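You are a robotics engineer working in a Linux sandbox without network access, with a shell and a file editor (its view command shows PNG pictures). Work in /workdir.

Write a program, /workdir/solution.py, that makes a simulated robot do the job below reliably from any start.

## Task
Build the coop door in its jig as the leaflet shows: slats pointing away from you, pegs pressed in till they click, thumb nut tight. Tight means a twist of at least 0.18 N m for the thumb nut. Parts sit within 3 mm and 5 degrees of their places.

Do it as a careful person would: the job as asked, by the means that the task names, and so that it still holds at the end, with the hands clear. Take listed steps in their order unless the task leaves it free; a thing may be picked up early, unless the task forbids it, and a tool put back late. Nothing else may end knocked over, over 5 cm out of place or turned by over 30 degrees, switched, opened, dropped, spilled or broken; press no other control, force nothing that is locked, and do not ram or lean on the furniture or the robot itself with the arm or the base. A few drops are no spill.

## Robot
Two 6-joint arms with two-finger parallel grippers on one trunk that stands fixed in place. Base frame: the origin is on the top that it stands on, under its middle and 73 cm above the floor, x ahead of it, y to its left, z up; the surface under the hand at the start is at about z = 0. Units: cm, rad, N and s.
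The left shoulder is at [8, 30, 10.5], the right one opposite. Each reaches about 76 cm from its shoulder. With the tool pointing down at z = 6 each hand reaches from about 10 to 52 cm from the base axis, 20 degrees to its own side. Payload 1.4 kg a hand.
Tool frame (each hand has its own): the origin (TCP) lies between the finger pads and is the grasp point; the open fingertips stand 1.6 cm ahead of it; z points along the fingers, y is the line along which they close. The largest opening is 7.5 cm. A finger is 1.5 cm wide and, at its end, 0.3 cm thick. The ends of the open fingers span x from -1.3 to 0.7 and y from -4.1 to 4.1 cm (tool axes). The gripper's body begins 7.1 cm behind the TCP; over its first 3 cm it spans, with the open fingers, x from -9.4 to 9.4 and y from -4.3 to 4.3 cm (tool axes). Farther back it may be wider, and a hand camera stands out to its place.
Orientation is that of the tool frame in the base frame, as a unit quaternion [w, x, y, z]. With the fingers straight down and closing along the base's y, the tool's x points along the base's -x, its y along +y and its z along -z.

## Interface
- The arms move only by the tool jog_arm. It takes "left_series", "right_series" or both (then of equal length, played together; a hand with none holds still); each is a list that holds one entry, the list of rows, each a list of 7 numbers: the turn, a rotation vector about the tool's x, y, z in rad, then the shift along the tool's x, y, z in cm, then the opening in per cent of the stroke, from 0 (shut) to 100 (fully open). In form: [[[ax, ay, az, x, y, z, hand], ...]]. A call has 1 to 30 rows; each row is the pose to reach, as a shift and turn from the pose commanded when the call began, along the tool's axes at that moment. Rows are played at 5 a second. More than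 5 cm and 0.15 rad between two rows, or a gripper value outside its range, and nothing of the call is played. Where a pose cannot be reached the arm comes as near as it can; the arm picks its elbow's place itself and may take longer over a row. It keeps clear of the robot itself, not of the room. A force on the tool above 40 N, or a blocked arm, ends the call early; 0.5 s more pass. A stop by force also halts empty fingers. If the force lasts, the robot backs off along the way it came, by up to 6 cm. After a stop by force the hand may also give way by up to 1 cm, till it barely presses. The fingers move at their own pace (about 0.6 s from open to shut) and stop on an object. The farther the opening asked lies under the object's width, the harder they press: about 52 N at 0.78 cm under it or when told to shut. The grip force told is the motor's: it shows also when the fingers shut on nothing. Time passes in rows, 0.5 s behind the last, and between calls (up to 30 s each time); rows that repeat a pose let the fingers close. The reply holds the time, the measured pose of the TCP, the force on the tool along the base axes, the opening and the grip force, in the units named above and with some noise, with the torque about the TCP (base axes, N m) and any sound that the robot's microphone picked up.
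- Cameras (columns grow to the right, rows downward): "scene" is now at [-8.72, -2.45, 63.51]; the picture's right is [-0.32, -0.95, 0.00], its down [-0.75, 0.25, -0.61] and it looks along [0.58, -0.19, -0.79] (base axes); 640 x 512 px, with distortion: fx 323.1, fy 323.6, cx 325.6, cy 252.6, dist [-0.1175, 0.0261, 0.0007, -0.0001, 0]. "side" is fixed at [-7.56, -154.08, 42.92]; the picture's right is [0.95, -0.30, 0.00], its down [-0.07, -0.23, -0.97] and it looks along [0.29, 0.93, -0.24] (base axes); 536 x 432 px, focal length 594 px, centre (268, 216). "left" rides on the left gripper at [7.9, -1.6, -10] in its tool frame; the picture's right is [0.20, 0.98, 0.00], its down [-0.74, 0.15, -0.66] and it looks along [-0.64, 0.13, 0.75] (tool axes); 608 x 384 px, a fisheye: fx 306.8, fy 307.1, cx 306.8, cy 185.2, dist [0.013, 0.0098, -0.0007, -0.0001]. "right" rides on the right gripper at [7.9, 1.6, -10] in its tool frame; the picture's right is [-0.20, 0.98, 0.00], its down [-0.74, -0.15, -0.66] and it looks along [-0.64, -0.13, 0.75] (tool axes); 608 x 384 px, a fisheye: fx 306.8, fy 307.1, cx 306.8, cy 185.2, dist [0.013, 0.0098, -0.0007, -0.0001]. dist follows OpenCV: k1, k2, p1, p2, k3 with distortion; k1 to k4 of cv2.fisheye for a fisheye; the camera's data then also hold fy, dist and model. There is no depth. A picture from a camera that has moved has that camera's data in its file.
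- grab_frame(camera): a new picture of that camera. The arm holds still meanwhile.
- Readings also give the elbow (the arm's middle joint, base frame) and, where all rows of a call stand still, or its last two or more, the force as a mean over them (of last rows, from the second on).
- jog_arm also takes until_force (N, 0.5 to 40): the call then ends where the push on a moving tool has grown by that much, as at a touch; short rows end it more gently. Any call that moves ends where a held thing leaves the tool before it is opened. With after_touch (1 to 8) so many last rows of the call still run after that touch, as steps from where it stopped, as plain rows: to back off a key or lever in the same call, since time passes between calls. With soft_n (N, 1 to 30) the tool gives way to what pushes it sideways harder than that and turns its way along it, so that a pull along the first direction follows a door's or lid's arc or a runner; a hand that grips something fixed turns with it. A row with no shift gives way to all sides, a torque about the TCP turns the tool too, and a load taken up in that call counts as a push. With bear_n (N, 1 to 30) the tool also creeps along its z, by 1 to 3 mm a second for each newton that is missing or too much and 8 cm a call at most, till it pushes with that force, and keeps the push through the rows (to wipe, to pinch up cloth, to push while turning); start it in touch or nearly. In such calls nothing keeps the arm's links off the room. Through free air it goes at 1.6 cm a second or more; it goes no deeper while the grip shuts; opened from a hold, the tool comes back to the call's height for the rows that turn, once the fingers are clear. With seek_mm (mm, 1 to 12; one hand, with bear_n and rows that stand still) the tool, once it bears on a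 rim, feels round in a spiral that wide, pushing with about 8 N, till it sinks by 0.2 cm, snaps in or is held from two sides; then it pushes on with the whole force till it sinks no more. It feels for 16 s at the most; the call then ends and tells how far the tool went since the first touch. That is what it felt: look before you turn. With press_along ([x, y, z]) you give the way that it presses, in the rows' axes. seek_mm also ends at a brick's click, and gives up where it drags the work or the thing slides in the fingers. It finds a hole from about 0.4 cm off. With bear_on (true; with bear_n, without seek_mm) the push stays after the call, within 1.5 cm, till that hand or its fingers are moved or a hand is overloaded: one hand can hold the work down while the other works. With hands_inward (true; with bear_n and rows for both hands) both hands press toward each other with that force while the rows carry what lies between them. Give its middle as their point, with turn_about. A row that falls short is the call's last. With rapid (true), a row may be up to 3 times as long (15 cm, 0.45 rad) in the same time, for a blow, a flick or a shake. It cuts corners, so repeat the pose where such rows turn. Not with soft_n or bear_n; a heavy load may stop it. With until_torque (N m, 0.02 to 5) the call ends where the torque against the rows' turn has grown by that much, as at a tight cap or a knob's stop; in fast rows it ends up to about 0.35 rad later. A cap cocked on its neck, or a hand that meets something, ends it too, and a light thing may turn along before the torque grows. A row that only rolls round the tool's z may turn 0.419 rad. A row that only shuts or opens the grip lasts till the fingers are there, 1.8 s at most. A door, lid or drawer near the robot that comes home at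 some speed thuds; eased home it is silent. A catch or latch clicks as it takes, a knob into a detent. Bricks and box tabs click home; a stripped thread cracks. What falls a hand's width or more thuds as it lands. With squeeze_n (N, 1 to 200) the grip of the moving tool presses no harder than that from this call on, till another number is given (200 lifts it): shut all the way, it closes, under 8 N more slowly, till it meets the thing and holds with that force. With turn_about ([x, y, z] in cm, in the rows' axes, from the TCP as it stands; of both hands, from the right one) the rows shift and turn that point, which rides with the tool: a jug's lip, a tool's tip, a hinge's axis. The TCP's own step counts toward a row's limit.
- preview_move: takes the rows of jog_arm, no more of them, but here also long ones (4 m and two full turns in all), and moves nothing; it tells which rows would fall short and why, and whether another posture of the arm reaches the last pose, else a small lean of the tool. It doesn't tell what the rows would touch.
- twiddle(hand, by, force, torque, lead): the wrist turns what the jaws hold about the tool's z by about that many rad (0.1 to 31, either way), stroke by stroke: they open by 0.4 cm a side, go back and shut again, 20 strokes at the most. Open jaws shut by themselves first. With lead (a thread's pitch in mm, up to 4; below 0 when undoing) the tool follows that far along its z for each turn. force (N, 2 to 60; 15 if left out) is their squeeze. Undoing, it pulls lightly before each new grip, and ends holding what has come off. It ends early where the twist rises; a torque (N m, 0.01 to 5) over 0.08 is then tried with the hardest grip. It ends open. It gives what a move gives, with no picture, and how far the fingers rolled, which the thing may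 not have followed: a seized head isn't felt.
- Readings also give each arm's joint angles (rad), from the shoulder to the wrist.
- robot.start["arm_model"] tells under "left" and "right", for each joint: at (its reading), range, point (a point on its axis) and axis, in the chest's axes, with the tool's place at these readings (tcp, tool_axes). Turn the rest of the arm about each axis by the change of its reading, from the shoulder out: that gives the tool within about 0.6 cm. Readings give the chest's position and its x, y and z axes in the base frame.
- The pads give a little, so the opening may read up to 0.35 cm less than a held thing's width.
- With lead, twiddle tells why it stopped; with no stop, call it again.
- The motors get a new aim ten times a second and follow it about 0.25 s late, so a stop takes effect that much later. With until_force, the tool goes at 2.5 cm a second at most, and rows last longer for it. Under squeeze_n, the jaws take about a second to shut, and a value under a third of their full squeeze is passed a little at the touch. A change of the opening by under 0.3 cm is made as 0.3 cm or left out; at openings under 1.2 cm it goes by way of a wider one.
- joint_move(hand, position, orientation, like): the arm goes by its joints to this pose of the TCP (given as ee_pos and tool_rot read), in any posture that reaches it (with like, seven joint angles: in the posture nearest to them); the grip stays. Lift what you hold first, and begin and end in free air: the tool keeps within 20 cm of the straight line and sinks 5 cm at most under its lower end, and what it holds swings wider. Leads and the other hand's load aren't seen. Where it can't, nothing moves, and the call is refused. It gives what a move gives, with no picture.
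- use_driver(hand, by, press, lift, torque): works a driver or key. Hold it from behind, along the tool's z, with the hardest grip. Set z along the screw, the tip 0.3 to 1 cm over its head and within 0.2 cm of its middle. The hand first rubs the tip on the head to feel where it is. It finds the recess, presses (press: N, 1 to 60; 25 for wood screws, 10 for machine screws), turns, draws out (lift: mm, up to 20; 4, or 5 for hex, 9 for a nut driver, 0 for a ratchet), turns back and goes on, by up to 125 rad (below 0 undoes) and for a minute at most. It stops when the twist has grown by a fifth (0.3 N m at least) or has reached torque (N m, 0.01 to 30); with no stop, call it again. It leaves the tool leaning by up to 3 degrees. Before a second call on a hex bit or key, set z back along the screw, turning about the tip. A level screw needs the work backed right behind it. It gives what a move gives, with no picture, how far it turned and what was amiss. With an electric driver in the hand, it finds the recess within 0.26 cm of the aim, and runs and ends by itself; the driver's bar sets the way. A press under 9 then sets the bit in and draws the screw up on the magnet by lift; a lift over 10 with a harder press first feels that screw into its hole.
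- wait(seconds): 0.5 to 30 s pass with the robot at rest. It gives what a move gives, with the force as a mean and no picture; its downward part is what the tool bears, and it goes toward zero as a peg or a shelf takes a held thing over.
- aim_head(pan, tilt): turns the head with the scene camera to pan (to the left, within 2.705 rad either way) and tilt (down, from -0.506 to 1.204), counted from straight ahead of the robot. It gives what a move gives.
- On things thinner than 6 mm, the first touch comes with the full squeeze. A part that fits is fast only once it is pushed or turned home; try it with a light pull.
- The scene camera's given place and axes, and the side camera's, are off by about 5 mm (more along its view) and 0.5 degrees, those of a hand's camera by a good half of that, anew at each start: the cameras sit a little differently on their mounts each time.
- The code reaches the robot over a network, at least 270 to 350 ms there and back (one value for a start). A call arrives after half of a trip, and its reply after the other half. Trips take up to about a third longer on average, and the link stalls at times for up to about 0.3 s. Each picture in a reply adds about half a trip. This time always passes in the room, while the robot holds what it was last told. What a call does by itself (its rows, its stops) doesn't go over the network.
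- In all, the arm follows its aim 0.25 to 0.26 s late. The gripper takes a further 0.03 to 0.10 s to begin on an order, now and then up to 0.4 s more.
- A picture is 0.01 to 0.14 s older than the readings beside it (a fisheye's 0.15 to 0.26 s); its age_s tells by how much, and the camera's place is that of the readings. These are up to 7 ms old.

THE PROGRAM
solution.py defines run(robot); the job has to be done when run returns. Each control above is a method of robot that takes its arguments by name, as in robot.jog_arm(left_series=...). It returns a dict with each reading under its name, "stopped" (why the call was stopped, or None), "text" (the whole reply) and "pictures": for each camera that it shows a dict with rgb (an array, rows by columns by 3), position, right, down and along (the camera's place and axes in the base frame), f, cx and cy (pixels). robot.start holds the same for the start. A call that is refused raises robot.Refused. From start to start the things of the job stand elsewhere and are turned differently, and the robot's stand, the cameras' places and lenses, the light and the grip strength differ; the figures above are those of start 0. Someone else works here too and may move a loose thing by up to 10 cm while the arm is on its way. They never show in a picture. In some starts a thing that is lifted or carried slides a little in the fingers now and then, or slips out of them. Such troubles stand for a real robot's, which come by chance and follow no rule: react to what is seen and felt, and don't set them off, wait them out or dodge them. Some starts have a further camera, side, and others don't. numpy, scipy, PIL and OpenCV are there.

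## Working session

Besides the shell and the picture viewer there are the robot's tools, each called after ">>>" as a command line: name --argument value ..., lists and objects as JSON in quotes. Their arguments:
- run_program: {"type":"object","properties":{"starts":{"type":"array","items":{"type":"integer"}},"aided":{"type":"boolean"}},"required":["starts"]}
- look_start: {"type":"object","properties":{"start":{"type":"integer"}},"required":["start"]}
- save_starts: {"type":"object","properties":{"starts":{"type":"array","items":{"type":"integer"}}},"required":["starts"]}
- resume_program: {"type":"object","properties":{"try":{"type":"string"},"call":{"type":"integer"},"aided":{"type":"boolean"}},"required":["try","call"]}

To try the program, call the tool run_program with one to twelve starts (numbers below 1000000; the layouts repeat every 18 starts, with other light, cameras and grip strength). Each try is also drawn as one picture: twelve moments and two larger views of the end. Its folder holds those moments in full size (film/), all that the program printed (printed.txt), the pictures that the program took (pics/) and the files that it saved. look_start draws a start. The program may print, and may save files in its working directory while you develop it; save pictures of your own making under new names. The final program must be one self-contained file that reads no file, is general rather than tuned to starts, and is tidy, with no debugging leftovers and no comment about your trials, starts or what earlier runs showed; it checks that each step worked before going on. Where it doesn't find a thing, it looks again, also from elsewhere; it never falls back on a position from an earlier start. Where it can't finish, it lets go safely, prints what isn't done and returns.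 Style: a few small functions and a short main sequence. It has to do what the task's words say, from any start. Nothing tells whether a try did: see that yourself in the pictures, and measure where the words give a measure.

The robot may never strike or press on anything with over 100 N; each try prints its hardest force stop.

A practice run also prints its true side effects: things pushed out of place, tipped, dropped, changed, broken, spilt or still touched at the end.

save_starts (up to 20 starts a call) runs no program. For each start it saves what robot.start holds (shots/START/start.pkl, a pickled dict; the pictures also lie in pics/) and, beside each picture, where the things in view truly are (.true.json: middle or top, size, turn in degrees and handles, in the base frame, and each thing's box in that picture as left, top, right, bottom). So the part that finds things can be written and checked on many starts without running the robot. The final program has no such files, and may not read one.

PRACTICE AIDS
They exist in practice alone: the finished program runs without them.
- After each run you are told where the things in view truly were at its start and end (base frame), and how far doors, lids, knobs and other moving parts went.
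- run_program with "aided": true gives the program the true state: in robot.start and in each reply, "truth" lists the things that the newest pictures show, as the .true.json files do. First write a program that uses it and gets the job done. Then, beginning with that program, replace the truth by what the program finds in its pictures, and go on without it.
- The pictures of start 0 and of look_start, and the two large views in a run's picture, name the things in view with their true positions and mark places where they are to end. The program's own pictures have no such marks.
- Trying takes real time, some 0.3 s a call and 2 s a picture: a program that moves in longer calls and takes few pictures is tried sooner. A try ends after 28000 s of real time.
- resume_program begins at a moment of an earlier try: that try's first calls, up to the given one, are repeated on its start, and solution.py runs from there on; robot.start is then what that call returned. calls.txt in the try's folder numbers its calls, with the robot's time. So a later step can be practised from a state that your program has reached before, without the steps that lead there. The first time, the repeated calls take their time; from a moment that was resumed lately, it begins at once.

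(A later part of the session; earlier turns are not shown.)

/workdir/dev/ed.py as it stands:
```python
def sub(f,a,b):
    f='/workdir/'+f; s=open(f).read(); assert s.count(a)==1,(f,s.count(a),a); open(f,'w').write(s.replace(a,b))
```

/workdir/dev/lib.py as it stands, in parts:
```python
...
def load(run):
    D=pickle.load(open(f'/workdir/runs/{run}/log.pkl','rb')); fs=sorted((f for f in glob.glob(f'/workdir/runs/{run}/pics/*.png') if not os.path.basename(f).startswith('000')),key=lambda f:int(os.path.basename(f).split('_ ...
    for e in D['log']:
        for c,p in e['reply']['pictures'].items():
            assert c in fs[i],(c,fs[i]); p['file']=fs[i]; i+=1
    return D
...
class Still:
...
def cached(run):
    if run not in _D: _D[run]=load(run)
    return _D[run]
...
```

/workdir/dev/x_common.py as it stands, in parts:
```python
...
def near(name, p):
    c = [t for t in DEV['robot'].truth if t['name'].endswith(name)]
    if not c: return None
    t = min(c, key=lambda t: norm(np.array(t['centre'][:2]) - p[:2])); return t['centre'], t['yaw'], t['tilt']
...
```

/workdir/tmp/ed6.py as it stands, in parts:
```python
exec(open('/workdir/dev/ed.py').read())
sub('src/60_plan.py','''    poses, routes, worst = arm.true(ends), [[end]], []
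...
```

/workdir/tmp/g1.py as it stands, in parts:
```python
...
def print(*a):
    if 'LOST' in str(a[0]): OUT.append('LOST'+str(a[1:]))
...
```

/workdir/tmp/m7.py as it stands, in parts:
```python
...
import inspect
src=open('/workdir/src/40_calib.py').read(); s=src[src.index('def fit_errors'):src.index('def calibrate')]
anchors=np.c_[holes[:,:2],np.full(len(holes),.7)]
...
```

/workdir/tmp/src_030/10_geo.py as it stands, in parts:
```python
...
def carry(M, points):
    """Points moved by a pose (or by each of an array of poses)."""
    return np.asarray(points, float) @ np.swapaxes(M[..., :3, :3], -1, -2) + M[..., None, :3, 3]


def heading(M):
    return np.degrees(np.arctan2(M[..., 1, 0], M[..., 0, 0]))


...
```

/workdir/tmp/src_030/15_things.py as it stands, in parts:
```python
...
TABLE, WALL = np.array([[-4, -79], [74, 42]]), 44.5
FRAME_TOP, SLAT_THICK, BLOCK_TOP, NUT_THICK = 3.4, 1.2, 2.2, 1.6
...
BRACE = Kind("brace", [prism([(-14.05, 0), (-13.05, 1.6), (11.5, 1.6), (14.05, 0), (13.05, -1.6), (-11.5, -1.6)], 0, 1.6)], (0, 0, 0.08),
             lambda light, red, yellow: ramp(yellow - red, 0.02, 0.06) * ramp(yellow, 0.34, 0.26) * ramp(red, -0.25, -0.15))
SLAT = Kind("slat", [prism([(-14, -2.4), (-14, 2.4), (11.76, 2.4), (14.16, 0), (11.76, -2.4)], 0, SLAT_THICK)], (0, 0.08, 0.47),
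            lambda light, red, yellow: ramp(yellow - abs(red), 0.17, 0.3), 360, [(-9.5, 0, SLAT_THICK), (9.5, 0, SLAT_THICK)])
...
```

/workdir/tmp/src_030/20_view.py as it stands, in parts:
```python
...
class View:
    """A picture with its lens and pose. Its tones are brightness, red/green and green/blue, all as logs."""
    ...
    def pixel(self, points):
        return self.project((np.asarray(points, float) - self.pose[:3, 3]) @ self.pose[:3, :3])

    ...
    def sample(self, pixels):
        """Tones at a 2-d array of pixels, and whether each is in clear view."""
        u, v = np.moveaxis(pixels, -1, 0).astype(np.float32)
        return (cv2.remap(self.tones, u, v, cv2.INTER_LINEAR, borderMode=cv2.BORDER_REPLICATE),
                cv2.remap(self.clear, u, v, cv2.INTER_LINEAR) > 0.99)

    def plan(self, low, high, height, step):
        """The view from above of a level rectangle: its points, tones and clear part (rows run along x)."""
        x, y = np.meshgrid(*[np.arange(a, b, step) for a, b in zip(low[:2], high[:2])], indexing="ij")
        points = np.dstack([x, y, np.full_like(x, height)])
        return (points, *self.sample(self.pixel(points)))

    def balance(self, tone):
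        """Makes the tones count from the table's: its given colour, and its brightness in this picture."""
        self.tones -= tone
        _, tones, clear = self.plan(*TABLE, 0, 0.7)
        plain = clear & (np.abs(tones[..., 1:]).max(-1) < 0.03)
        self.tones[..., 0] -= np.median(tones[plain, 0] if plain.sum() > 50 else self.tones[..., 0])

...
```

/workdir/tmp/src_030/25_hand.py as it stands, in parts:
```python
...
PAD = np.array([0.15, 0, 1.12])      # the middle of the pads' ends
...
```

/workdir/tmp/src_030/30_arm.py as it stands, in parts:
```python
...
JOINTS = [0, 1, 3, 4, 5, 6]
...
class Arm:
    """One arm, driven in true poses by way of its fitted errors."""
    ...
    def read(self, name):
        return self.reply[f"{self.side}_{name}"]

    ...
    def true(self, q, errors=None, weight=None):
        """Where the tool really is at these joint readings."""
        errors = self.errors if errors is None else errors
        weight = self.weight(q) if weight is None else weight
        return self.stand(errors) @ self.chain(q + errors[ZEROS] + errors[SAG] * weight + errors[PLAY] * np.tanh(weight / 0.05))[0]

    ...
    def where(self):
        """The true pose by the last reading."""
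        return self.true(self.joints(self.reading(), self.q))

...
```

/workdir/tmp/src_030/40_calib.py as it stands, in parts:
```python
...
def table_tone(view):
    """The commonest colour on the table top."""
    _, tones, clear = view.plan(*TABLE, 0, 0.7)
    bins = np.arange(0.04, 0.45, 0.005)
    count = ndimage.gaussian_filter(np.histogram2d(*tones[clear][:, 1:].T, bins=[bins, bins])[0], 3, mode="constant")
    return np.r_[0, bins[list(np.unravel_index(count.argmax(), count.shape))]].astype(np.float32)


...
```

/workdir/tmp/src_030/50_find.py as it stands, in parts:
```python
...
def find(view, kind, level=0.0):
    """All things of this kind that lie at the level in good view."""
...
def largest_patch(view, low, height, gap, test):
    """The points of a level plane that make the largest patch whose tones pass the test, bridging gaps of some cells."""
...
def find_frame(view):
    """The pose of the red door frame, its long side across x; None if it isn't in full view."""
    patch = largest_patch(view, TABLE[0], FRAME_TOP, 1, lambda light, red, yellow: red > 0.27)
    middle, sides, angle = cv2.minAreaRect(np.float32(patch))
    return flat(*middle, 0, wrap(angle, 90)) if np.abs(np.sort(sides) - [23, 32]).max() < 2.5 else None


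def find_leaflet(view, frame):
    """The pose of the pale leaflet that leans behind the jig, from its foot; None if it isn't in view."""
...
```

```bash
cd /workdir && export OMP_NUM_THREADS=1 && cat > tmp/t1.py <<'E'
exec(open('/workdir/dev/lib.py').read())
def mode(t):
    bins = np.arange(-0.6, 0.9, 0.005)
    count = ndimage.gaussian_filter(np.histogram2d(*t[:, 1:].T, bins=[bins, bins])[0], 3, mode="constant")
    return bins[list(np.unravel_index(count.argmax(), count.shape))]
for n in sorted(map(int,os.listdir('shots'))):
    S=pickle.load(open(f'shots/{n}/start.pkl','rb')); out=[]
    for c in ('scene','left','right'):
        v=View(S['pictures'][c]); 
        if c!='scene': v.clear[int(0.55*len(v.clear)):]=0
        _,t,cl=v.plan(*TABLE,0,0.7); m=mode(t[cl]); near=cl&(np.abs(t[...,1:]-m).max(-1)<0.03)
        out.append('%s %5.2f %5.2f L%.2f sh%.2f sd%.3f old %5.2f %5.2f sat%.2f'%(c[0],*m,np.median(t[near,0]),near.sum()/cl.sum(),np.std((v.tones-cv2.GaussianBlur(v.tones,(0,0),3))[100:200,200:400,1]),*table_tone(v)[1:],(v.rgb.max(2)>253).mean()))
    print('%3d'%n,' | '.join(out))
E
python3 tmp/t1.py
```

```text
  0 s  0.15  0.26 L4.85 sh0.43 sd0.037 old  0.14  0.26 sat0.00 | l  0.31  0.29 L4.45 sh0.42 sd0.013 old  0.31  0.28 sat0.00 | r  0.15  0.19 L4.84 sh0.66 sd0.005 old  0.14  0.19 sat0.00
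  1 s  0.13  0.19 L4.90 sh0.48 sd0.041 old  0.12  0.19 sat0.00 | l  0.15  0.20 L4.69 sh0.47 sd0.012 old  0.14  0.19 sat0.01 | r  0.14  0.20 L5.16 sh0.54 sd0.031 old  0.14  0.20 sat0.00
  2 s  0.16  0.19 L4.94 sh0.40 sd0.039 old  0.16  0.19 sat0.01 | l  0.15  0.20 L4.83 sh0.49 sd0.011 old  0.15  0.19 sat0.00 | r  0.09  0.14 L5.16 sh0.33 sd0.026 old  0.09  0.14 sat0.00
  3 s  0.18  0.24 L4.78 sh0.49 sd0.040 old  0.17  0.23 sat0.01 | l  0.21  0.26 L4.41 sh0.43 sd0.012 old  0.20  0.26 sat0.00 | r  0.16  0.22 L4.94 sh0.48 sd0.010 old  0.16  0.22 sat0.00
  4 s  0.13  0.17 L4.95 sh0.47 sd0.040 old  0.12  0.17 sat0.00 | l  0.16  0.19 L4.60 sh0.40 sd0.009 old  0.16  0.19 sat0.00 | r  0.15  0.19 L5.15 sh0.56 sd0.008 old  0.14  0.19 sat0.00
  5 s  0.16  0.28 L4.66 sh0.40 sd0.041 old  0.16  0.28 sat0.00 | l  0.19  0.30 L4.63 sh0.38 sd0.012 old  0.19  0.29 sat0.00 | r  0.24  0.31 L4.84 sh0.28 sd0.029 old  0.23  0.31 sat0.00
  6 s  0.14  0.18 L5.10 sh0.45 sd0.034 old  0.14  0.18 sat0.01 | l  0.15  0.19 L4.71 sh0.49 sd0.008 old  0.14  0.19 sat0.00 | r  0.13  0.18 L5.07 sh0.65 sd0.006 old  0.13  0.17 sat0.00
  7 s  0.16  0.21 L4.90 sh0.48 sd0.038 old  0.16  0.21 sat0.01 | l  0.25  0.24 L4.39 sh0.35 sd0.015 old  0.25  0.24 sat0.00 | r  0.16  0.19 L4.95 sh0.55 sd0.008 old  0.16  0.19 sat0.00
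  8 s  0.18  0.21 L4.72 sh0.48 sd0.038 old  0.17  0.21 sat0.00 | l  0.18  0.23 L4.65 sh0.40 sd0.013 old  0.18  0.22 sat0.00 | r  0.13  0.20 L4.85 sh0.53 sd0.009 old  0.12  0.19 sat0.00
  9 s  0.15  0.24 L4.96 sh0.43 sd0.042 old  0.14  0.23 sat0.01 | l  0.20  0.28 L4.80 sh0.44 sd0.013 old  0.19  0.28 sat0.04 | r  0.19  0.26 L5.00 sh0.58 sd0.009 old  0.19  0.26 sat0.00
 10 s  0.15  0.23 L4.74 sh0.47 sd0.033 old  0.15  0.22 sat0.00 | l  0.18  0.24 L4.51 sh0.38 sd0.012 old  0.18  0.24 sat0.00 | r  0.19  0.24 L4.93 sh0.56 sd0.009 old  0.19  0.24 sat0.00
 11 s  0.13  0.20 L5.04 sh0.42 sd0.035 old  0.13  0.20 sat0.06 | l  0.18  0.22 L4.81 sh0.54 sd0.010 old  0.17  0.22 sat0.00 | r  0.16  0.20 L5.01 sh0.61 sd0.009 old  0.16  0.20 sat0.00
 12 s  0.10  0.18 L4.76 sh0.50 sd0.036 old  0.10  0.18 sat0.00 | l  0.17  0.20 L4.55 sh0.42 sd0.010 old  0.17  0.20 sat0.00 | r  0.13  0.17 L4.78 sh0.62 sd0.009 old  0.12  0.17 sat0.00
 13 s  0.17  0.27 L4.69 sh0.46 sd0.040 old  0.17  0.26 sat0.00 | l  0.11  0.22 L4.56 sh0.48 sd0.007 old  0.10  0.22 sat0.00 | r  0.16  0.24 L5.04 sh0.54 sd0.007 old  0.16  0.24 sat0.01
 14 s  0.14  0.19 L4.88 sh0.44 sd0.038 old  0.14  0.19 sat0.00 | l  0.13  0.18 L4.73 sh0.43 sd0.012 old  0.12  0.17 sat0.00 | r  0.12  0.16 L5.24 sh0.44 sd0.023 old  0.12  0.16 sat0.15
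 15 s  0.18  0.22 L4.70 sh0.46 sd0.039 old  0.17  0.22 sat0.00 | l  0.19  0.22 L4.49 sh0.41 sd0.011 old  0.19  0.22 sat0.00 | r  0.18  0.22 L4.83 sh0.55 sd0.012 old  0.17  0.22 sat0.00
 16 s  0.14  0.22 L4.95 sh0.41 sd0.036 old  0.14  0.22 sat0.06 | l  0.16  0.24 L4.73 sh0.47 sd0.010 old  0.16  0.23 sat0.00 | r  0.15  0.23 L5.17 sh0.43 sd0.009 old  0.15  0.23 sat0.09
 17 s  0.15  0.23 L4.81 sh0.49 sd0.035 old  0.14  0.22 sat0.00 | l  0.11  0.21 L4.70 sh0.49 sd0.007 old  0.11  0.21 sat0.00 | r  0.13  0.22 L4.90 sh0.69 sd0.009 old  0.12  0.22 sat0.00
 46 s -0.13  0.09 L4.78 sh0.48 sd0.042 old  0.25  0.25 sat0.01 | l  0.16  0.25 L4.61 sh0.41 sd0.008 old  0.16  0.25 sat0.00 | r  0.16  0.25 L5.01 sh0.58 sd0.007 old  0.16  0.25 sat0.04
100 s  0.11  0.17 L4.91 sh0.47 sd0.039 old  0.11  0.17 sat0.01 | l  0.12  0.17 L4.59 sh0.41 sd0.008 old  0.12  0.17 sat0.00 | r  0.10  0.15 L5.20 sh0.57 sd0.008 old  0.10  0.14 sat0.06
101 s  0.10  0.18 L4.73 sh0.50 sd0.039 old  0.10  0.18 sat0.00 | l  0.12  0.19 L4.59 sh0.52 sd0.014 old  0.12  0.19 sat0.00 | r  0.08  0.17 L4.81 sh0.61 sd0.008 old  0.08  0.17 sat0.00
102 s  0.22  0.27 L4.90 sh0.48 sd0.043 old  0.22  0.26 sat0.02 | l  0.15  0.23 L4.56 sh0.43 sd0.010 old  0.15  0.22 sat0.00 | r  0.18  0.25 L4.89 sh0.59 sd0.011 old  0.18  0.25 sat0.00
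103 s  0.16  0.21 L4.91 sh0.38 sd0.039 old  0.16  0.21 sat0.00 | l  0.16  0.21 L4.69 sh0.48 sd0.008 old  0.16  0.21 sat0.00 | r  0.08  0.18 L5.26 sh0.52 sd0.007 old  0.08  0.17 sat0.02
104 s  0.20  0.25 L4.83 sh0.38 sd0.040 old  0.19  0.25 sat0.04 | l  0.19  0.20 L4.74 sh0.47 sd0.008 old  0.19  0.19 sat0.01 | r  0.13  0.18 L5.26 sh0.57 sd0.025 old  0.12  0.17 sat0.02
105 s  0.16  0.24 L4.99 sh0.48 sd0.037 old  0.16  0.24 sat0.00 | l  0.23  0.28 L4.58 sh0.40 sd0.013 old  0.23  0.28 sat0.00 | r  0.20  0.27 L5.00 sh0.54 sd0.013 old  0.19  0.27 sat0.00
106 s  0.14  0.24 L4.62 sh0.43 sd0.041 old  0.14  0.24 sat0.00 | l  0.19  0.26 L4.63 sh0.46 sd0.011 old  0.19  0.25 sat0.00 | r  0.16  0.24 L4.81 sh0.51 sd0.009 old  0.16  0.24 sat0.00
107 s  0.11  0.13 L4.77 sh0.47 sd0.041 old  0.10  0.12 sat0.00 | l  0.13  0.14 L4.46 sh0.46 sd0.012 old  0.12  0.14 sat0.00 | r  0.14  0.15 L4.78 sh0.69 sd0.009 old  0.14  0.14 sat0.00
108 s  0.20  0.26 L4.73 sh0.47 sd0.042 old  0.20  0.26 sat0.00 | l  0.20  0.26 L4.47 sh0.42 sd0.011 old  0.19  0.25 sat0.00 | r  0.18  0.25 L4.75 sh0.57 sd0.010 old  0.18  0.25 sat0.00
109 s  0.13  0.15 L5.11 sh0.45 sd0.040 old  0.12  0.15 sat0.02 | l  0.14  0.18 L4.75 sh0.45 sd0.014 old  0.14  0.17 sat0.00 | r  0.12  0.17 L5.13 sh0.51 sd0.034 old  0.12  0.17 sat0.00
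110 s  0.23  0.22 L4.86 sh0.37 sd0.042 old  0.23  0.22 sat0.01 | l  0.10  0.15 L4.81 sh0.50 sd0.008 old  0.10  0.14 sat0.00 | r  0.14  0.17 L5.18 sh0.32 sd0.028 old  0.14  0.17 sat0.00
111 s  0.20  0.28 L4.68 sh0.47 sd0.042 old  0.20  0.28 sat0.00 | l  0.22  0.28 L4.48 sh0.43 sd0.014 old  0.22  0.28 sat0.00 | r  0.19  0.25 L5.06 sh0.52 sd0.009 old  0.19  0.25 sat0.01
112 s  0.15  0.17 L4.92 sh0.47 sd0.035 old  0.14  0.17 sat0.00 | l  0.17  0.21 L4.37 sh0.36 sd0.012 old  0.17  0.20 sat0.00 | r  0.14  0.17 L5.05 sh0.55 sd0.008 old  0.14  0.17 sat0.00
113 s  0.12  0.17 L4.91 sh0.36 sd0.034 old  0.12  0.17 sat0.04 | l  0.14  0.19 L4.60 sh0.39 sd0.009 old  0.14  0.19 sat0.00 | r  0.14  0.20 L5.30 sh0.30 sd0.024 old  0.14  0.19 sat0.03
114 s  0.17  0.23 L5.00 sh0.40 sd0.038 old  0.17  0.22 sat0.05 | l  0.18  0.25 L4.55 sh0.44 sd0.014 old  0.18  0.25 sat0.00 | r  0.12  0.17 L5.20 sh0.66 sd0.005 old  0.12  0.17 sat0.11
115 s  0.15  0.25 L4.74 sh0.46 sd0.041 old  0.15  0.25 sat0.00 | l  0.18  0.26 L4.50 sh0.38 sd0.010 old  0.18  0.25 sat0.00 | r  0.18  0.23 L4.97 sh0.49 sd0.010 old  0.18  0.22 sat0.03
116 s  0.11  0.18 L4.91 sh0.48 sd0.037 old  0.10  0.18 sat0.02 | l  0.12  0.18 L4.65 sh0.42 sd0.010 old  0.12  0.17 sat0.00 | r  0.12  0.19 L5.11 sh0.57 sd0.007 old  0.12  0.19 sat0.00
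117 s  0.10  0.17 L5.05 sh0.45 sd0.038 old  0.10  0.17 sat0.00 | l  0.13  0.19 L4.79 sh0.44 sd0.011 old  0.12  0.19 sat0.00 | r  0.14  0.18 L5.08 sh0.61 sd0.010 old  0.14  0.17 sat0.00
118 s  0.15  0.19 L4.91 sh0.46 sd0.042 old  0.15  0.19 sat0.00 | l  0.17  0.19 L4.45 sh0.42 sd0.009 old  0.17  0.19 sat0.00 | r  0.17  0.22 L5.18 sh0.58 sd0.009 old  0.17  0.22 sat0.03
119 s  0.18  0.27 L4.81 sh0.48 sd0.040 old  0.18  0.27 sat0.03 | l  0.19  0.28 L4.64 sh0.53 sd0.012 old  0.19  0.28 sat0.00 | r  0.16  0.28 L4.95 sh0.58 sd0.008 old  0.16  0.28 sat0.06
120 s  0.12  0.16 L5.04 sh0.48 sd0.036 old  0.12  0.16 sat0.01 | l  0.13  0.16 L4.66 sh0.43 sd0.010 old  0.13  0.16 sat0.00 | r  0.13  0.17 L5.09 sh0.65 sd0.010 old  0.12  0.17 sat0.00
121 s  0.19  0.21 L4.98 sh0.46 sd0.041 old  0.19  0.20 sat0.03 | l  0.12  0.18 L4.47 sh0.48 sd0.007 old  0.12  0.18 sat0.00 | r  0.18  0.22 L4.97 sh0.58 sd0.009 old  0.17  0.22 sat0.00
122 s  0.12  0.13 L5.01 sh0.50 sd0.035 old  0.12  0.13 sat0.00 | l  0.15  0.15 L4.55 sh0.46 sd0.009 old  0.15  0.14 sat0.00 | r  0.14  0.15 L5.14 sh0.60 sd0.024 old  0.14  0.15 sat0.00
123 s  0.10  0.13 L4.86 sh0.51 sd0.040 old  0.10  0.12 sat0.00 | l  0.10  0.12 L4.47 sh0.41 sd0.009 old  0.09  0.12 sat0.00 | r  0.11  0.13 L4.95 sh0.58 sd0.010 old  0.11  0.12 sat0.00
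124 s  0.07  0.15 L4.99 sh0.47 sd0.036 old  0.07  0.14 sat0.00 | l  0.15  0.18 L4.66 sh0.45 sd0.010 old  0.14  0.17 sat0.00 | r  0.11  0.15 L5.18 sh0.56 sd0.009 old  0.10  0.14 sat0.00
125 s  0.11  0.17 L4.72 sh0.48 sd0.036 old  0.11  0.17 sat0.00 | l  0.10  0.15 L4.52 sh0.50 sd0.009 old  0.09  0.14 sat0.00 | r  0.10  0.16 L4.80 sh0.66 sd0.012 old  0.09  0.16 sat0.00
126 s  0.17  0.23 L4.85 sh0.46 sd0.036 old  0.17  0.23 sat0.00 | l  0.20  0.24 L4.77 sh0.44 sd0.010 old  0.20  0.24 sat0.00 | r  0.16  0.26 L4.89 sh0.56 sd0.007 old  0.16  0.26 sat0.03
127 s  0.11  0.21 L4.90 sh0.48 sd0.038 old  0.11  0.21 sat0.01 | l  0.16  0.22 L4.84 sh0.48 sd0.010 old  0.16  0.22 sat0.02 | r  0.13  0.20 L4.90 sh0.49 sd0.039 old  0.12  0.19 sat0.00
128 s  0.16  0.22 L4.74 sh0.37 sd0.037 old  0.16  0.22 sat0.02 | l  0.19  0.23 L4.62 sh0.48 sd0.012 old  0.19  0.23 sat0.00 | r  0.12  0.20 L5.24 sh0.29 sd0.027 old  0.12  0.19 sat0.00
129 s  0.18  0.27 L4.85 sh0.41 sd0.038 old  0.17  0.26 sat0.00 | l  0.21  0.29 L4.88 sh0.46 sd0.009 old  0.21  0.28 sat0.02 | r  0.17  0.26 L5.20 sh0.40 sd0.008 old  0.17  0.25 sat0.16
130 s  0.07  0.19 L4.89 sh0.48 sd0.036 old  0.06  0.19 sat0.02 | l  0.14  0.23 L4.67 sh0.38 sd0.010 old  0.14  0.23 sat0.00 | r  0.14  0.22 L5.06 sh0.54 sd0.009 old  0.14  0.22 sat0.04
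131 s  0.19  0.24 L4.73 sh0.37 sd0.038 old  0.19  0.24 sat0.00 | l  0.18  0.23 L4.53 sh0.38 sd0.011 old  0.17  0.22 sat0.00 | r  0.20  0.24 L4.97 sh0.29 sd0.024 old  0.20  0.24 sat0.00
132 s  0.13  0.17 L4.91 sh0.47 sd0.039 old  0.12  0.17 sat0.02 | l  0.13  0.15 L4.56 sh0.48 sd0.013 old  0.12  0.14 sat0.00 | r  0.12  0.17 L4.88 sh0.69 sd0.006 old  0.12  0.17 sat0.00
133 s  0.15  0.24 L4.96 sh0.40 sd0.035 old  0.15  0.23 sat0.00 | l  0.17  0.23 L4.46 sh0.38 sd0.010 old  0.17  0.22 sat0.00 | r  0.16  0.23 L5.17 sh0.54 sd0.012 old  0.16  0.22 sat0.00
134 s  0.14  0.17 L4.81 sh0.48 sd0.041 old  0.14  0.17 sat0.00 | l  0.17  0.20 L4.59 sh0.42 sd0.011 old  0.17  0.19 sat0.00 | r  0.17  0.20 L4.91 sh0.51 sd0.008 old  0.17  0.19 sat0.00
135 s  0.16  0.19 L4.98 sh0.43 sd0.035 old  0.16  0.19 sat0.00 | l  0.14  0.18 L4.75 sh0.41 sd0.015 old  0.14  0.18 sat0.00 | r  0.14  0.17 L5.06 sh0.62 sd0.008 old  0.14  0.17 sat0.00
136 s  0.12  0.17 L4.92 sh0.32 sd0.037 old  0.12  0.17 sat0.11 | l  0.12  0.17 L4.65 sh0.42 sd0.009 old  0.12  0.17 sat0.00 | r  0.10  0.16 L5.27 sh0.50 sd0.009 old  0.10  0.16 sat0.15
137 s  0.15  0.25 L4.70 sh0.47 sd0.037 old  0.15  0.25 sat0.00 | l  0.17  0.26 L4.49 sh0.49 sd0.015 old  0.17  0.25 sat0.00 | r  0.16  0.25 L4.94 sh0.59 sd0.008 old  0.16  0.25 sat0.01
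138 s  0.19  0.22 L4.86 sh0.35 sd0.041 old  0.19  0.22 sat0.00 | l  0.25  0.26 L4.64 sh0.43 sd0.010 old  0.25  0.25 sat0.00 | r  0.23  0.26 L5.16 sh0.59 sd0.012 old  0.23  0.26 sat0.09
139 s  0.17  0.22 L4.88 sh0.33 sd0.041 old  0.17  0.22 sat0.04 | l  0.18  0.25 L4.76 sh0.47 sd0.007 old  0.18  0.25 sat0.01 | r  0.20  0.26 L5.24 sh0.28 sd0.014 old  0.20  0.25 sat0.26
141 s  0.22  0.30 L4.90 sh0.39 sd0.045 old  0.22  0.29 sat0.03 | l  0.17  0.23 L4.78 sh0.42 sd0.010 old  0.17  0.23 sat0.03 | r  0.16  0.23 L5.10 sh0.57 sd0.012 old  0.16  0.23 sat0.01
142 s  0.06  0.14 L4.84 sh0.50 sd0.034 old  0.06  0.14 sat0.00 | l  0.08  0.16 L4.58 sh0.47 sd0.010 old  0.08  0.16 sat0.00 | r  0.16  0.20 L4.97 sh0.53 sd0.008 old  0.16  0.20 sat0.00
143 s  0.36  0.27 L4.96 sh0.41 sd0.039 old  0.35  0.26 sat0.08 | l  0.13  0.16 L4.77 sh0.47 sd0.011 old  0.12  0.16 sat0.00 | r  0.09  0.12 L4.89 sh0.67 sd0.009 old  0.09  0.12 sat0.00
144 s  0.16  0.21 L4.78 sh0.48 sd0.035 old  0.16  0.20 sat0.00 | l  0.18  0.21 L4.61 sh0.44 sd0.009 old  0.18  0.21 sat0.00 | r  0.16  0.22 L4.82 sh0.61 sd0.007 old  0.16  0.22 sat0.00
145 s  0.15  0.17 L4.92 sh0.43 sd0.041 old  0.14  0.17 sat0.00 | l  0.17  0.21 L4.66 sh0.45 sd0.013 old  0.17  0.21 sat0.00 | r  0.13  0.17 L5.27 sh0.53 sd0.030 old  0.13  0.17 sat0.06
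146 s  0.19  0.22 L4.72 sh0.35 sd0.036 old  0.19  0.22 sat0.04 | l  0.25  0.29 L4.54 sh0.47 sd0.013 old  0.25  0.28 sat0.01 | r  0.16  0.21 L5.09 sh0.26 sd0.029 old  0.16  0.20 sat0.00
147 s  0.17  0.21 L4.91 sh0.48 sd0.036 old  0.17  0.20 sat0.01 | l  0.16  0.21 L4.53 sh0.49 sd0.007 old  0.16  0.20 sat0.00 | r  0.15  0.20 L4.91 sh0.55 sd0.009 old  0.14  0.19 sat0.00
148 s  0.13  0.16 L4.91 sh0.47 sd0.037 old  0.13  0.16 sat0.01 | l  0.18  0.19 L4.49 sh0.39 sd0.010 old  0.18  0.19 sat0.00 | r  0.13  0.17 L5.16 sh0.52 sd0.007 old  0.12  0.17 sat0.05
149 s  0.14  0.15 L4.91 sh0.37 sd0.037 old  0.14  0.15 sat0.03 | l  0.19  0.18 L4.59 sh0.41 sd0.008 old  0.19  0.18 sat0.00 | r  0.13  0.21 L5.28 sh0.28 sd0.027 old  0.13  0.21 sat0.04
150 s  0.18  0.24 L4.82 sh0.46 sd0.041 old  0.17  0.23 sat0.02 | l  0.17  0.24 L4.66 sh0.50 sd0.011 old  0.17  0.24 sat0.00 | r  0.18  0.25 L4.87 sh0.67 sd0.006 old  0.17  0.25 sat0.05
151 s  0.14  0.23 L4.69 sh0.47 sd0.036 old  0.14  0.22 sat0.00 | l  0.20  0.26 L4.53 sh0.38 sd0.010 old  0.19  0.25 sat0.00 | r  0.21  0.27 L4.82 sh0.50 sd0.009 old  0.21  0.26 sat0.00
152 s  0.13  0.23 L4.84 sh0.47 sd0.036 old  0.12  0.22 sat0.00 | l  0.15  0.28 L4.61 sh0.41 sd0.009 old  0.14  0.28 sat0.00 | r  0.15  0.24 L4.99 sh0.51 sd0.010 old  0.14  0.23 sat0.01
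153 s  0.17  0.27 L4.85 sh0.47 sd0.039 old  0.17  0.27 sat0.02 | l  0.17  0.27 L4.68 sh0.42 sd0.016 old  0.17  0.27 sat0.01 | r  0.16  0.28 L4.85 sh0.58 sd0.010 old  0.16  0.28 sat0.00
154 s  0.11  0.20 L4.93 sh0.48 sd0.035 old  0.11  0.20 sat0.01 | l  0.16  0.21 L4.57 sh0.40 sd0.010 old  0.16  0.21 sat0.00 | r  0.08  0.16 L5.03 sh0.61 sd0.008 old  0.08  0.16 sat0.00
155 s  0.11  0.22 L4.86 sh0.50 sd0.038 old  0.11  0.22 sat0.01 | l  0.23  0.28 L4.67 sh0.54 sd0.009 old  0.22  0.28 sat0.00 | r  0.11  0.22 L4.90 sh0.61 sd0.007 old  0.11  0.22 sat0.01
156 s  0.14  0.24 L4.96 sh0.46 sd0.041 old  0.14  0.23 sat0.00 | l  0.16  0.25 L4.49 sh0.43 sd0.011 old  0.16  0.25 sat0.00 | r  0.09  0.21 L5.03 sh0.66 sd0.008 old  0.09  0.21 sat0.00
157 s  0.11  0.11 L4.79 sh0.49 sd0.037 old  0.11  0.11 sat0.00 | l  0.11  0.13 L4.51 sh0.48 sd0.010 old  0.10  0.12 sat0.00 | r  0.14  0.12 L5.07 sh0.57 sd0.008 old  0.14  0.12 sat0.00
158 s  0.20  0.21 L4.64 sh0.47 sd0.039 old  0.20  0.21 sat0.00 | l  0.21  0.23 L4.41 sh0.46 sd0.009 old  0.21  0.22 sat0.00 | r  0.15  0.22 L4.85 sh0.57 sd0.025 old  0.15  0.22 sat0.00
159 s  0.10  0.17 L5.08 sh0.47 sd0.036 old  0.09  0.17 sat0.00 | l  0.15  0.19 L4.66 sh0.43 sd0.010 old  0.15  0.19 sat0.00 | r  0.16  0.21 L4.94 sh0.61 sd0.008 old  0.16  0.21 sat0.00
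```

```bash
cd /workdir && export OMP_NUM_THREADS=1 && python3 - <<'E'
exec(open('dev/ed.py').read())
sub('src/40_calib.py','bins = np.arange(0.04, 0.45, 0.005)','bins = np.arange(-0.5, 0.8, 0.005)')
E
cat > tmp/t2.py <<'E'
exec(open('/workdir/dev/lib.py').read())
for n in sorted(map(int,os.listdir('shots'))):
    S=pickle.load(open(f'shots/{n}/start.pkl','rb')); T=json.load(open(f'shots/{n}/pics/000_scene.true.json'))
    v=View(S['pictures']['scene']); tone=table_tone(v); v.balance(tone); fr=find_frame(v)
    lf=None if fr is None else find_leaflet(v,fr)
    def med(P,s=1): return np.median(v.sample(v.pixel(np.array(P)+np.random.default_rng(0).uniform(-1,1,(1,80,3))*[s,s,0]))[0][0],0)
    pa=largest_patch(v, TABLE[0], FRAME_TOP, 1, lambda light, red, yellow: red > 0.27); _,tt,_=v.plan(*TABLE,FRAME_TOP,0.25)
    ft=np.median(v.sample(v.pixel(np.c_[pa,np.full(len(pa),FRAME_TOP)])[None][:,::5])[0][0],0)
    lt=None
    if lf is not None:
        P=carry(lf,np.c_[np.zeros(400),np.random.uniform(-20,20,400),np.random.uniform(1,12,400)]); lt=np.median(v.sample(v.pixel(P)[None])[0][0],0)
    sl=find(v,SLAT)
    print('%3d'%n,tone[1:],'frame',None if fr is None else np.r_[fr[:2,3],heading(fr)],ft,'leaf',None if lf is None else lf[:2,3],lt,len(sl),len(find(v,BRACE)))
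E
python3 tmp/t2.py
```

```text
  0 [0.14 0.26] frame [ 37.62 -18.62   0.  ] [-0.36  0.36  0.16] leaf [ 55.12 -18.12] [-0.04 -0.04 -0.08] 4 1
  1 [0.12 0.19] frame [ 36.38 -19.12   0.  ] [-0.19  0.34  0.16] leaf [ 54.12 -22.  ] [ 0.1  -0.07 -0.07] 4 0
  2 [0.16 0.19] frame [ 37.81 -18.74   0.71] [-0.28  0.35  0.16] leaf [ 55.31 -17.12] [ 0.   -0.08 -0.11] 4 0
  3 [0.17 0.23] frame [ 36.12 -18.25   0.  ] [-0.25  0.37  0.16] leaf [ 53.12 -17.5 ] [ 0.2  -0.08 -0.1 ] 4 0
  4 [0.12 0.17] frame [ 37.38 -18.37   0.  ] [-0.23  0.34  0.16] leaf [ 56.62 -13.87] [ 0.06 -0.07 -0.08] 4 1
  5 [0.16 0.28] frame [ 37.5  -18.62   0.  ] [-0.32  0.37  0.17] leaf [ 54.5  -10.62] [ 0.08 -0.07 -0.09] 4 0
  6 [0.14 0.18] frame [ 36.88 -19.     0.  ] [-0.2   0.34  0.16] leaf [ 55.12 -19.37] [ 0.12 -0.06 -0.07] 4 1
  7 [0.16 0.21] frame [ 37.5  -19.12   0.  ] [-0.3   0.36  0.16] leaf [ 54.5  -15.62] [ 0.01 -0.06 -0.08] 4 1
  8 [0.17 0.21] frame [ 37.12 -18.5    0.  ] [-0.23  0.37  0.17] leaf [ 56.12 -27.25] [ 0.1  -0.04 -0.07] 4 1
  9 [0.14 0.23] frame [ 35.62 -18.75   0.  ] [-0.22  0.35  0.17] leaf [ 52.62 -18.5 ] [ 0.24 -0.09 -0.12] 4 1
 10 [0.15 0.22] frame [ 38.88 -18.37   0.  ] [-0.28  0.37  0.16] leaf [ 56.12 -15.62] [ 0.12 -0.07 -0.1 ] 4 1
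 11 [0.13 0.2 ] frame [ 37.82 -19.74  -0.72] [-0.23  0.35  0.17] leaf [ 56.32 -22.24] [ 0.2  -0.07 -0.1 ] 4 1
 12 [0.1  0.18] frame [ 37.25 -18.62   0.  ] [-0.24  0.37  0.16] leaf [ 54.75 -14.  ] [ 0.12 -0.05 -0.08] 4 1
 13 [0.17 0.26] frame [ 36.38 -18.37   0.  ] [-0.23  0.36  0.17] leaf [ 54.62 -19.62] [ 0.1  -0.06 -0.08] 4 1
 14 [0.14 0.19] frame [ 36.5 -19.    0. ] [-0.27  0.36  0.17] leaf [ 55.25 -16.5 ] [ 0.15 -0.06 -0.09] 4 1
 15 [0.17 0.22] frame [ 37.38 -18.62   0.  ] [-0.29  0.37  0.17] leaf [ 54.62 -15.12] [ 0.08 -0.07 -0.09] 4 0
 16 [0.14 0.22] frame [ 36.5 -19.    0. ] [-0.24  0.36  0.16] leaf [ 55.75 -19.  ] [ 0.24 -0.06 -0.11] 4 1
 17 [0.14 0.22] frame [ 37.   -19.25   0.  ] [-0.28  0.36  0.16] leaf [ 54.25 -14.62] [ 0.02 -0.05 -0.07] 4 1
 46 [-0.13  0.09] frame [ 36.88 -18.12   0.  ] [-0.22  0.36  0.15] leaf [ 54.12 -15.  ] [ 0.11 -0.07 -0.1 ] 4 1
100 [0.11 0.17] frame [ 36.69 -18.63  -0.48] [-0.26  0.36  0.16] leaf [ 53.94 -15.75] [ 0.08 -0.06 -0.09] 4 1
101 [0.1  0.18] frame [ 35.66 -19.04  -0.5 ] [-0.18  0.36  0.16] leaf [ 53.41 -21.41] [ 0.17 -0.07 -0.09] 4 1
102 [0.22 0.26] frame [ 36.88 -19.62   0.  ] [-0.27  0.36  0.17] leaf [ 54.38 -15.12] [ 0.07 -0.04 -0.05] 4 1
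103 [0.16 0.21] frame [ 36.5  -19.37   0.  ] [-0.14  0.34  0.17] leaf [ 55.   -20.75] [ 0.08 -0.03 -0.04] 4 1
104 [0.19 0.25] frame [ 36.62 -19.37   0.  ] [-0.01  0.33  0.16] leaf [ 55.62 -17.  ] [ 0.27 -0.08 -0.08] 4 1
105 [0.16 0.24] frame [ 36.75 -19.12   0.  ] [-0.32  0.35  0.16] leaf [ 53.5  -15.62] [ 0.07 -0.07 -0.1 ] 3 0
106 [0.14 0.24] frame [ 37.38 -19.75   0.  ] [-0.2   0.37  0.17] leaf [ 56.88 -19.87] [ 0.11 -0.03 -0.05] 4 1
107 [0.1  0.12] frame [ 35.5  -18.75   0.  ] [-0.31  0.37  0.16] leaf [ 52.5  -13.75] [-0.05 -0.03 -0.04] 4 1
108 [0.2  0.26] frame [ 36.38 -19.12   0.  ] [-0.2   0.36  0.17] leaf [ 53.12 -18.37] [ 0.11 -0.06 -0.07] 4 1
109 [0.12 0.15] frame [ 35.62 -19.37   0.  ] [-0.21  0.34  0.16] leaf [ 53.12 -22.5 ] [ 0.04 -0.06 -0.06] 4 0
110 [0.23 0.22] frame [ 37.55 -18.21   0.77] [-0.3   0.35  0.16] leaf [ 54.95 -16.58] [-0.02 -0.08 -0.11] 4 0
111 [0.2  0.28] frame [ 37.38 -19.     0.  ] [-0.26  0.36  0.16] leaf [ 55.12 -18.5 ] [ 0.08 -0.04 -0.08] 4 1
112 [0.14 0.17] frame [ 37.38 -18.5    0.  ] [-0.28  0.35  0.16] leaf [ 56.62 -14.  ] [-0.   -0.05 -0.08] 4 1
113 [0.12 0.17] frame [ 37.   -18.87   0.  ] [-0.17  0.35  0.16] leaf [ 54.25 -11.25] [ 0.09 -0.05 -0.06] 4 0
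114 [0.17 0.22] frame [ 35.62 -18.     0.  ] [-0.24  0.35  0.17] leaf [ 53.12 -18.62] [ 0.11 -0.08 -0.09] 4 0
115 [0.15 0.25] frame [ 37.55 -18.66  -0.58] [-0.25  0.37  0.17] leaf [ 54.8  -15.28] [ 0.2  -0.08 -0.11] 4 1
116 [0.1  0.18] frame [ 37.62 -18.88   0.  ] [-0.21  0.36  0.16] leaf [ 56.88 -27.62] [ 0.06 -0.03 -0.03] 4 1
117 [0.1  0.17] frame [ 36.12 -18.     0.  ] [-0.22  0.34  0.16] leaf [ 53.62 -17.62] [-0.02 -0.06 -0.05] 4 1
118 [0.15 0.19] frame [ 37.5  -19.12   0.  ] [-0.27  0.35  0.16] leaf [ 55.25 -16.12] [-0.07 -0.05 -0.06] 4 1
119 [0.18 0.27] frame [ 36.29 -18.96  -0.64] [-0.22  0.36  0.16] leaf [ 54.29 -21.46] [ 0.19 -0.06 -0.1 ] 4 1
120 [0.12 0.16] frame [ 37.75 -19.     0.  ] [-0.27  0.35  0.16] leaf [ 55.5 -14.5] [ 0.05 -0.06 -0.08] 4 1
121 [0.19 0.2 ] frame [ 37.15 -18.78  -0.55] [-0.19  0.35  0.16] leaf [ 55.65 -20.15] [ 0.01 -0.03 -0.04] 4 1
122 [0.12 0.13] frame [ 37.   -18.62   0.  ] [-0.22  0.34  0.16] leaf [ 56.   -16.12] [-0.   -0.04 -0.07] 4 1
123 [0.1  0.12] frame [ 36.62 -18.25   0.  ] [-0.31  0.36  0.16] leaf [ 53.69 -14.75] [-0.08 -0.03 -0.05] 4 0
124 [0.07 0.14] frame [ 36.98 -18.73   0.62] [-0.21  0.34  0.16] leaf [ 56.48 -18.61] [ 0.13 -0.06 -0.07] 4 1
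125 [0.11 0.17] frame [ 36.12 -18.     0.  ] [-0.25  0.37  0.16] leaf [ 53.12 -13.25] [ 0.05 -0.03 -0.08] 4 1
126 [0.17 0.23] frame [ 36.62 -17.5    0.  ] [-0.24  0.35  0.16] leaf [ 53.62 -16.87] [ 0.2  -0.08 -0.1 ] 4 1
127 [0.11 0.21] frame [ 36.62 -19.25   0.  ] [-0.24  0.36  0.16] leaf [ 54.12 -22.  ] [ 0.18 -0.07 -0.09] 4 1
128 [0.16 0.22] frame [ 36.62 -18.62   0.  ] [-0.2   0.36  0.16] leaf [ 53.62 -17.12] [ 0.07 -0.09 -0.12] 4 0
129 [0.17 0.26] frame [ 36.48 -18.3    1.27] [-0.29  0.36  0.17] leaf [ 53.48 -17.3 ] [ 0.11 -0.06 -0.09] 4 0
130 [0.06 0.19] frame [ 37.   -18.62   0.  ] [-0.26  0.36  0.16] leaf [ 55.75 -14.12] [ 0.2  -0.06 -0.09] 4 1
131 [0.19 0.24] frame [ 35.88 -17.88   0.  ] [-0.35  0.37  0.17] leaf [ 52.88 -10.  ] [-0.01 -0.07 -0.09] 4 0
132 [0.12 0.17] frame [ 36.62 -17.12   0.  ] [-0.26  0.36  0.16] leaf [ 54.12 -17.62] [ 0.07 -0.06 -0.09] 4 1
133 [0.15 0.23] frame [ 35.75 -18.62   0.  ] [-0.3   0.35  0.17] leaf [ 52.75 -15.25] [-0.08 -0.04 -0.05] 4 1
134 [0.14 0.17] frame [ 36.88 -19.12   0.  ] [-0.21  0.36  0.16] leaf [ 55.88 -27.62] [ 0.3  -0.08 -0.11] 4 1
135 [0.16 0.19] frame [ 35.88 -18.75   0.  ] [-0.25  0.34  0.17] leaf [ 53.12 -18.5 ] [ 0.08 -0.06 -0.08] 4 1
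136 [0.12 0.17] frame [ 37.38 -18.87   0.  ] [0.05 0.33 0.16] leaf [ 55.12 -16.  ] [ 0.25 -0.05 -0.05] 4 0
137 [0.15 0.25] frame [ 35.62 -18.75   0.  ] [-0.26  0.37  0.16] leaf [ 53.62 -20.87] [ 0.14 -0.06 -0.1 ] 4 1
138 [0.19 0.22] frame [ 36.88 -19.     0.  ] [-0.18  0.35  0.17] leaf [ 54.38 -14.5 ] [ 0.12 -0.05 -0.06] 4 1
139 [0.17 0.22] frame [ 36.5 -18.5   0. ] [0.01 0.32 0.16] leaf [ 55.   -19.87] [ 0.39 -0.1  -0.11] 4 1
141 [0.22 0.29] frame [ 37.12 -18.25   0.  ] [-0.26  0.35  0.17] leaf [ 54.38 -14.88] [ 0.01 -0.05 -0.06] 4 0
142 [0.06 0.14] frame [ 36.75 -18.87   0.  ] [-0.22  0.36  0.16] leaf [ 55.75 -18.87] [ 0.18 -0.06 -0.09] 4 1
143 [0.35 0.26] frame [ 37.   -18.62   0.  ] [-0.29  0.35  0.17] leaf [ 54.5  -13.88] [ 0.01 -0.05 -0.05] 4 1
144 [0.16 0.2 ] frame [ 37.38 -18.75   0.  ] [-0.25  0.37  0.16] leaf [ 54.38 -18.  ] [ 0.17 -0.07 -0.09] 4 1
145 [0.14 0.17] frame [ 37.   -19.25   0.  ] [-0.23  0.35  0.17] leaf [ 55.   -22.12] [ 0.01 -0.03 -0.04] 4 0
146 [0.19 0.22] frame [ 37.25 -18.5    0.  ] [-0.13  0.35  0.16] leaf [ 54.5  -17.25] [ 0.17 -0.08 -0.11] 4 0
147 [0.17 0.2 ] frame [ 37.   -19.12   0.  ] [-0.19  0.35  0.16] leaf [ 54.5  -18.75] [ 0.1  -0.07 -0.08] 4 1
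148 [0.13 0.16] frame [ 37.38 -19.25   0.  ] [-0.26  0.37  0.17] leaf [ 56.62 -14.87] [ 0.11 -0.07 -0.08] 4 1
149 [0.14 0.15] frame [ 36.75 -18.62   0.  ] [-0.18  0.35  0.16] leaf [ 53.75 -10.87] [ 0.07 -0.04 -0.05] 4 0
150 [0.17 0.23] frame [ 35.88 -17.87   0.  ] [-0.26  0.36  0.16] leaf [ 53.62 -18.25] [ 0.07 -0.05 -0.08] 4 1
151 [0.14 0.22] frame [ 37.   -18.62   0.  ] [-0.26  0.37  0.17] leaf [ 54.   -14.87] [ 0.05 -0.03 -0.05] 4 1
152 [0.12 0.22] frame [ 37.12 -18.75   0.  ] [-0.2   0.36  0.16] leaf [ 55.62 -27.37] [ 0.21 -0.05 -0.09] 4 1
153 [0.17 0.27] frame [ 36.75 -18.5    0.  ] [-0.26  0.36  0.16] leaf [ 54.   -18.12] [ 0.08 -0.06 -0.09] 4 1
154 [0.11 0.2 ] frame [ 36.88 -18.62   0.  ] [-0.16  0.34  0.16] leaf [ 54.12 -15.75] [ 0.12 -0.06 -0.08] 4 1
155 [0.11 0.22] frame [ 37.88 -18.5    0.  ] [-0.21  0.36  0.16] leaf [ 56.12 -20.75] [ 0.2  -0.07 -0.09] 4 1
156 [0.14 0.23] frame [ 38.5  -18.25   0.  ] [-0.33  0.36  0.17] leaf [ 56.25 -13.5 ] [-0.05 -0.04 -0.05] 4 1
157 [0.11 0.11] frame [ 37.5 -19.    0. ] [-0.25  0.36  0.16] leaf [ 56.25 -20.12] [ 0.12 -0.05 -0.08] 4 1
158 [0.2  0.21] frame [ 37. -20.   0.] [-0.24  0.37  0.17] leaf [ 56.   -17.62] [ 0.16 -0.07 -0.09] 4 1
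159 [0.09 0.17] frame [ 36.88 -18.62   0.  ] [-0.24  0.33  0.16] leaf [ 54.38 -15.25] [ 0.06 -0.06 -0.08] 4 0
```

```bash
cd /workdir && export OMP_NUM_THREADS=1 && cat > tmp/t3.py <<'E'
exec(open('/workdir/dev/lib.py').read())
def show(run,call,side='right'):
    D=cached(run); S=D['extra']['states']; st=S[min(S)]
    print('==',run,call)
    for i in range(call-5,call+2):
        e=D['log'][i-1]; r=e['reply']
        if e['name']=='grab_frame':
            print(i,'grab',[(t['name'][-4:],np.round(t.get('middle',t.get('top')),1).tolist()) for t in r.get('truth',[]) if 'peg' in t['name'][-4:] or 'slat' in t['name']][:9]); continue
        side='left' if 'left_series' in e['args'] else 'right'
        arm=Arm(Still(D['start']),side); arm.errors=st['arms'][side=='left']['errors']; arm.reply=r; arm.q=np.array(arm.read('joint angles'))[JOINTS]
        W=arm.where()
        print(i,side,len(e['args'][side+'_series'][0]),'pad',carry(W,[PAD])[0],'yaw %.0f tilt %.0f'%(heading(W)+180,np.degrees(np.arccos(-W[2,2]))),arm.read('wrist_force'),arm.read('gripper_width'),np.round(arm.q,2),r['stopped'],r['text'][:0])
for run,call in (('030_start36',510),('030_start41',313),('030_start41',363),('030_start41',379),('030_start41',474),('030_start45',213),('030_start45',258),('030_start48',429),('030_start49',116)): show(run,call)
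E
python3 tmp/t3.py
```

```text
== 030_start36 510
505 right 30 pad [ 27.01 -39.51   7.19] yaw 282 tilt 13 [-1.0, 0.4, 1.0] 7.48 [-0.72  0.11  1.92  1.21  1.4   0.7 ] None 
506 right 22 pad [ 26.76 -42.51   4.15] yaw 260 tilt 15 [2.7, -2.6, 1.0] 7.48 [-0.88  0.16  2.    1.09  1.37  0.93] None Traceback (most recent call last):
  File "/workdir/tmp/t3.py", line 13, in <module>
    for run,call in (('030_start36',510),('030_start41',313),('030_start41',363),('030_start41',379),('030_start41',474),('030_start45',213),('030_start45',258),('030_start48',429),('030_start49',116)): show(run,call)
                                                                                                                                                                                                           ~~~~^^^^^^^^^^
  File "/workdir/tmp/t3.py", line 8, in show
    print(i,'grab',[(t['name'][-4:],np.round(t.get('middle',t.get('top')),1).tolist()) for t in r.get('truth',[]) if 'peg' in t['name'][-4:] or 'slat' in t['name']][:9]); continue
                                    ~~~~~~~~^^^^^^^^^^^^^^^^^^^^^^^^^^^^^^^^
    return _wrapfunc(a, 'round', decimals=decimals, out=out)
    return _wrapit(obj, method, *args, **kwds)
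    result = getattr(arr, method)(*args, **kwds)
TypeError: unsupported operand type(s) for *: 'NoneType' and 'float'
```

```bash
cd /workdir && export OMP_NUM_THREADS=1 && python3 - <<'E'
exec(open('/workdir/dev/lib.py').read())
D=cached('030_start36'); print(D['log'][506]['reply']['truth'][:3])
E
cat dev/rs.py | head -40
```

```text
[{'name': 'pointed brace', 'centre': [37.0, -19.0, 2.5], 'size': [28.1, 3.2, 1.6], 'yaw': -58.0, 'tilt': 0, 'foot_top_z': [1.7, 3.4]}, {'name': 'pointed slat', 'centre': [37.0, -22.2, 4.0], 'size': [4.8, 28.2, 1.2], 'yaw': -90.0, 'tilt': 0, 'foot_top_z': [3.4, 4.6]}, {'name': 'pointed slat', 'centre': [37.0, -28.3, 4.0], 'size': [4.8, 28.2, 1.2], 'yaw': -90.0, 'tilt': 0, 'foot_top_z': [3.4, 4.6]}]
# dev helpers: keep / restore / report
def keep(bench):
    DEV.setdefault('states', {})[len(bench.robot.log) + DEV.get('base', 0)] = dict(frame=bench.frame, fixed=list(bench.fixed), things=[(KINDS.index(t.kind), t.pose, t.doubt) for t in bench.things],
        arms=[dict(errors=a.errors, q=a.q, opening=a.opening, tone=a.tone, reply={k: v for k, v in a.reply.items() if k != 'pictures'}) for a in bench.arms])
def report(bench, tag, names=''):
    v = bench.robot.grab_frame(camera='right')
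    print(tag, [(t['name'][-5:], t['centre'], t['yaw'], t['tilt']) for t in v.get('truth') or [] if abs(t['centre'][0] - 37) < 14 and abs(t['centre'][1] + 19) < 16 and names in t['name']])
    keep(bench)
def restore(robot, run, call):
    import pickle
    D = pickle.load(open(f'/workdir/runs/{run}/log.pkl', 'rb')); S = D['extra']['states'][call]
    robot.start = D['start']; DEV['base'] = call
    bench = Bench(robot); bench.frame = S['frame']; bench.fixed += S['fixed'][5:]
    bench.things = [Thing(KINDS[k], M, d) for k, M, d in S['things']]
    for a, s in zip(bench.arms, S['arms']): a.__dict__.update(s)
    return bench
def auto_restore(robot, prefix):
    import pickle, glob
    best = (1e9,)
    for f in glob.glob(f'/workdir/runs/{prefix}*/log.pkl'):
        D = pickle.load(open(f, 'rb'))
        for call in D['extra'].get('states', {}):
            if call > len(D['log']): continue
            p, q = D['log'][call - 1]['reply']['pictures'].get('right'), robot.start['pictures'].get('right')
            best = min(best, (norm(np.array(p['position']) - q['position']) + abs(p['f'] - q['f']), f.split('/')[-2], call))
    print('restored', best)
    return restore(robot, *best[1:])
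```

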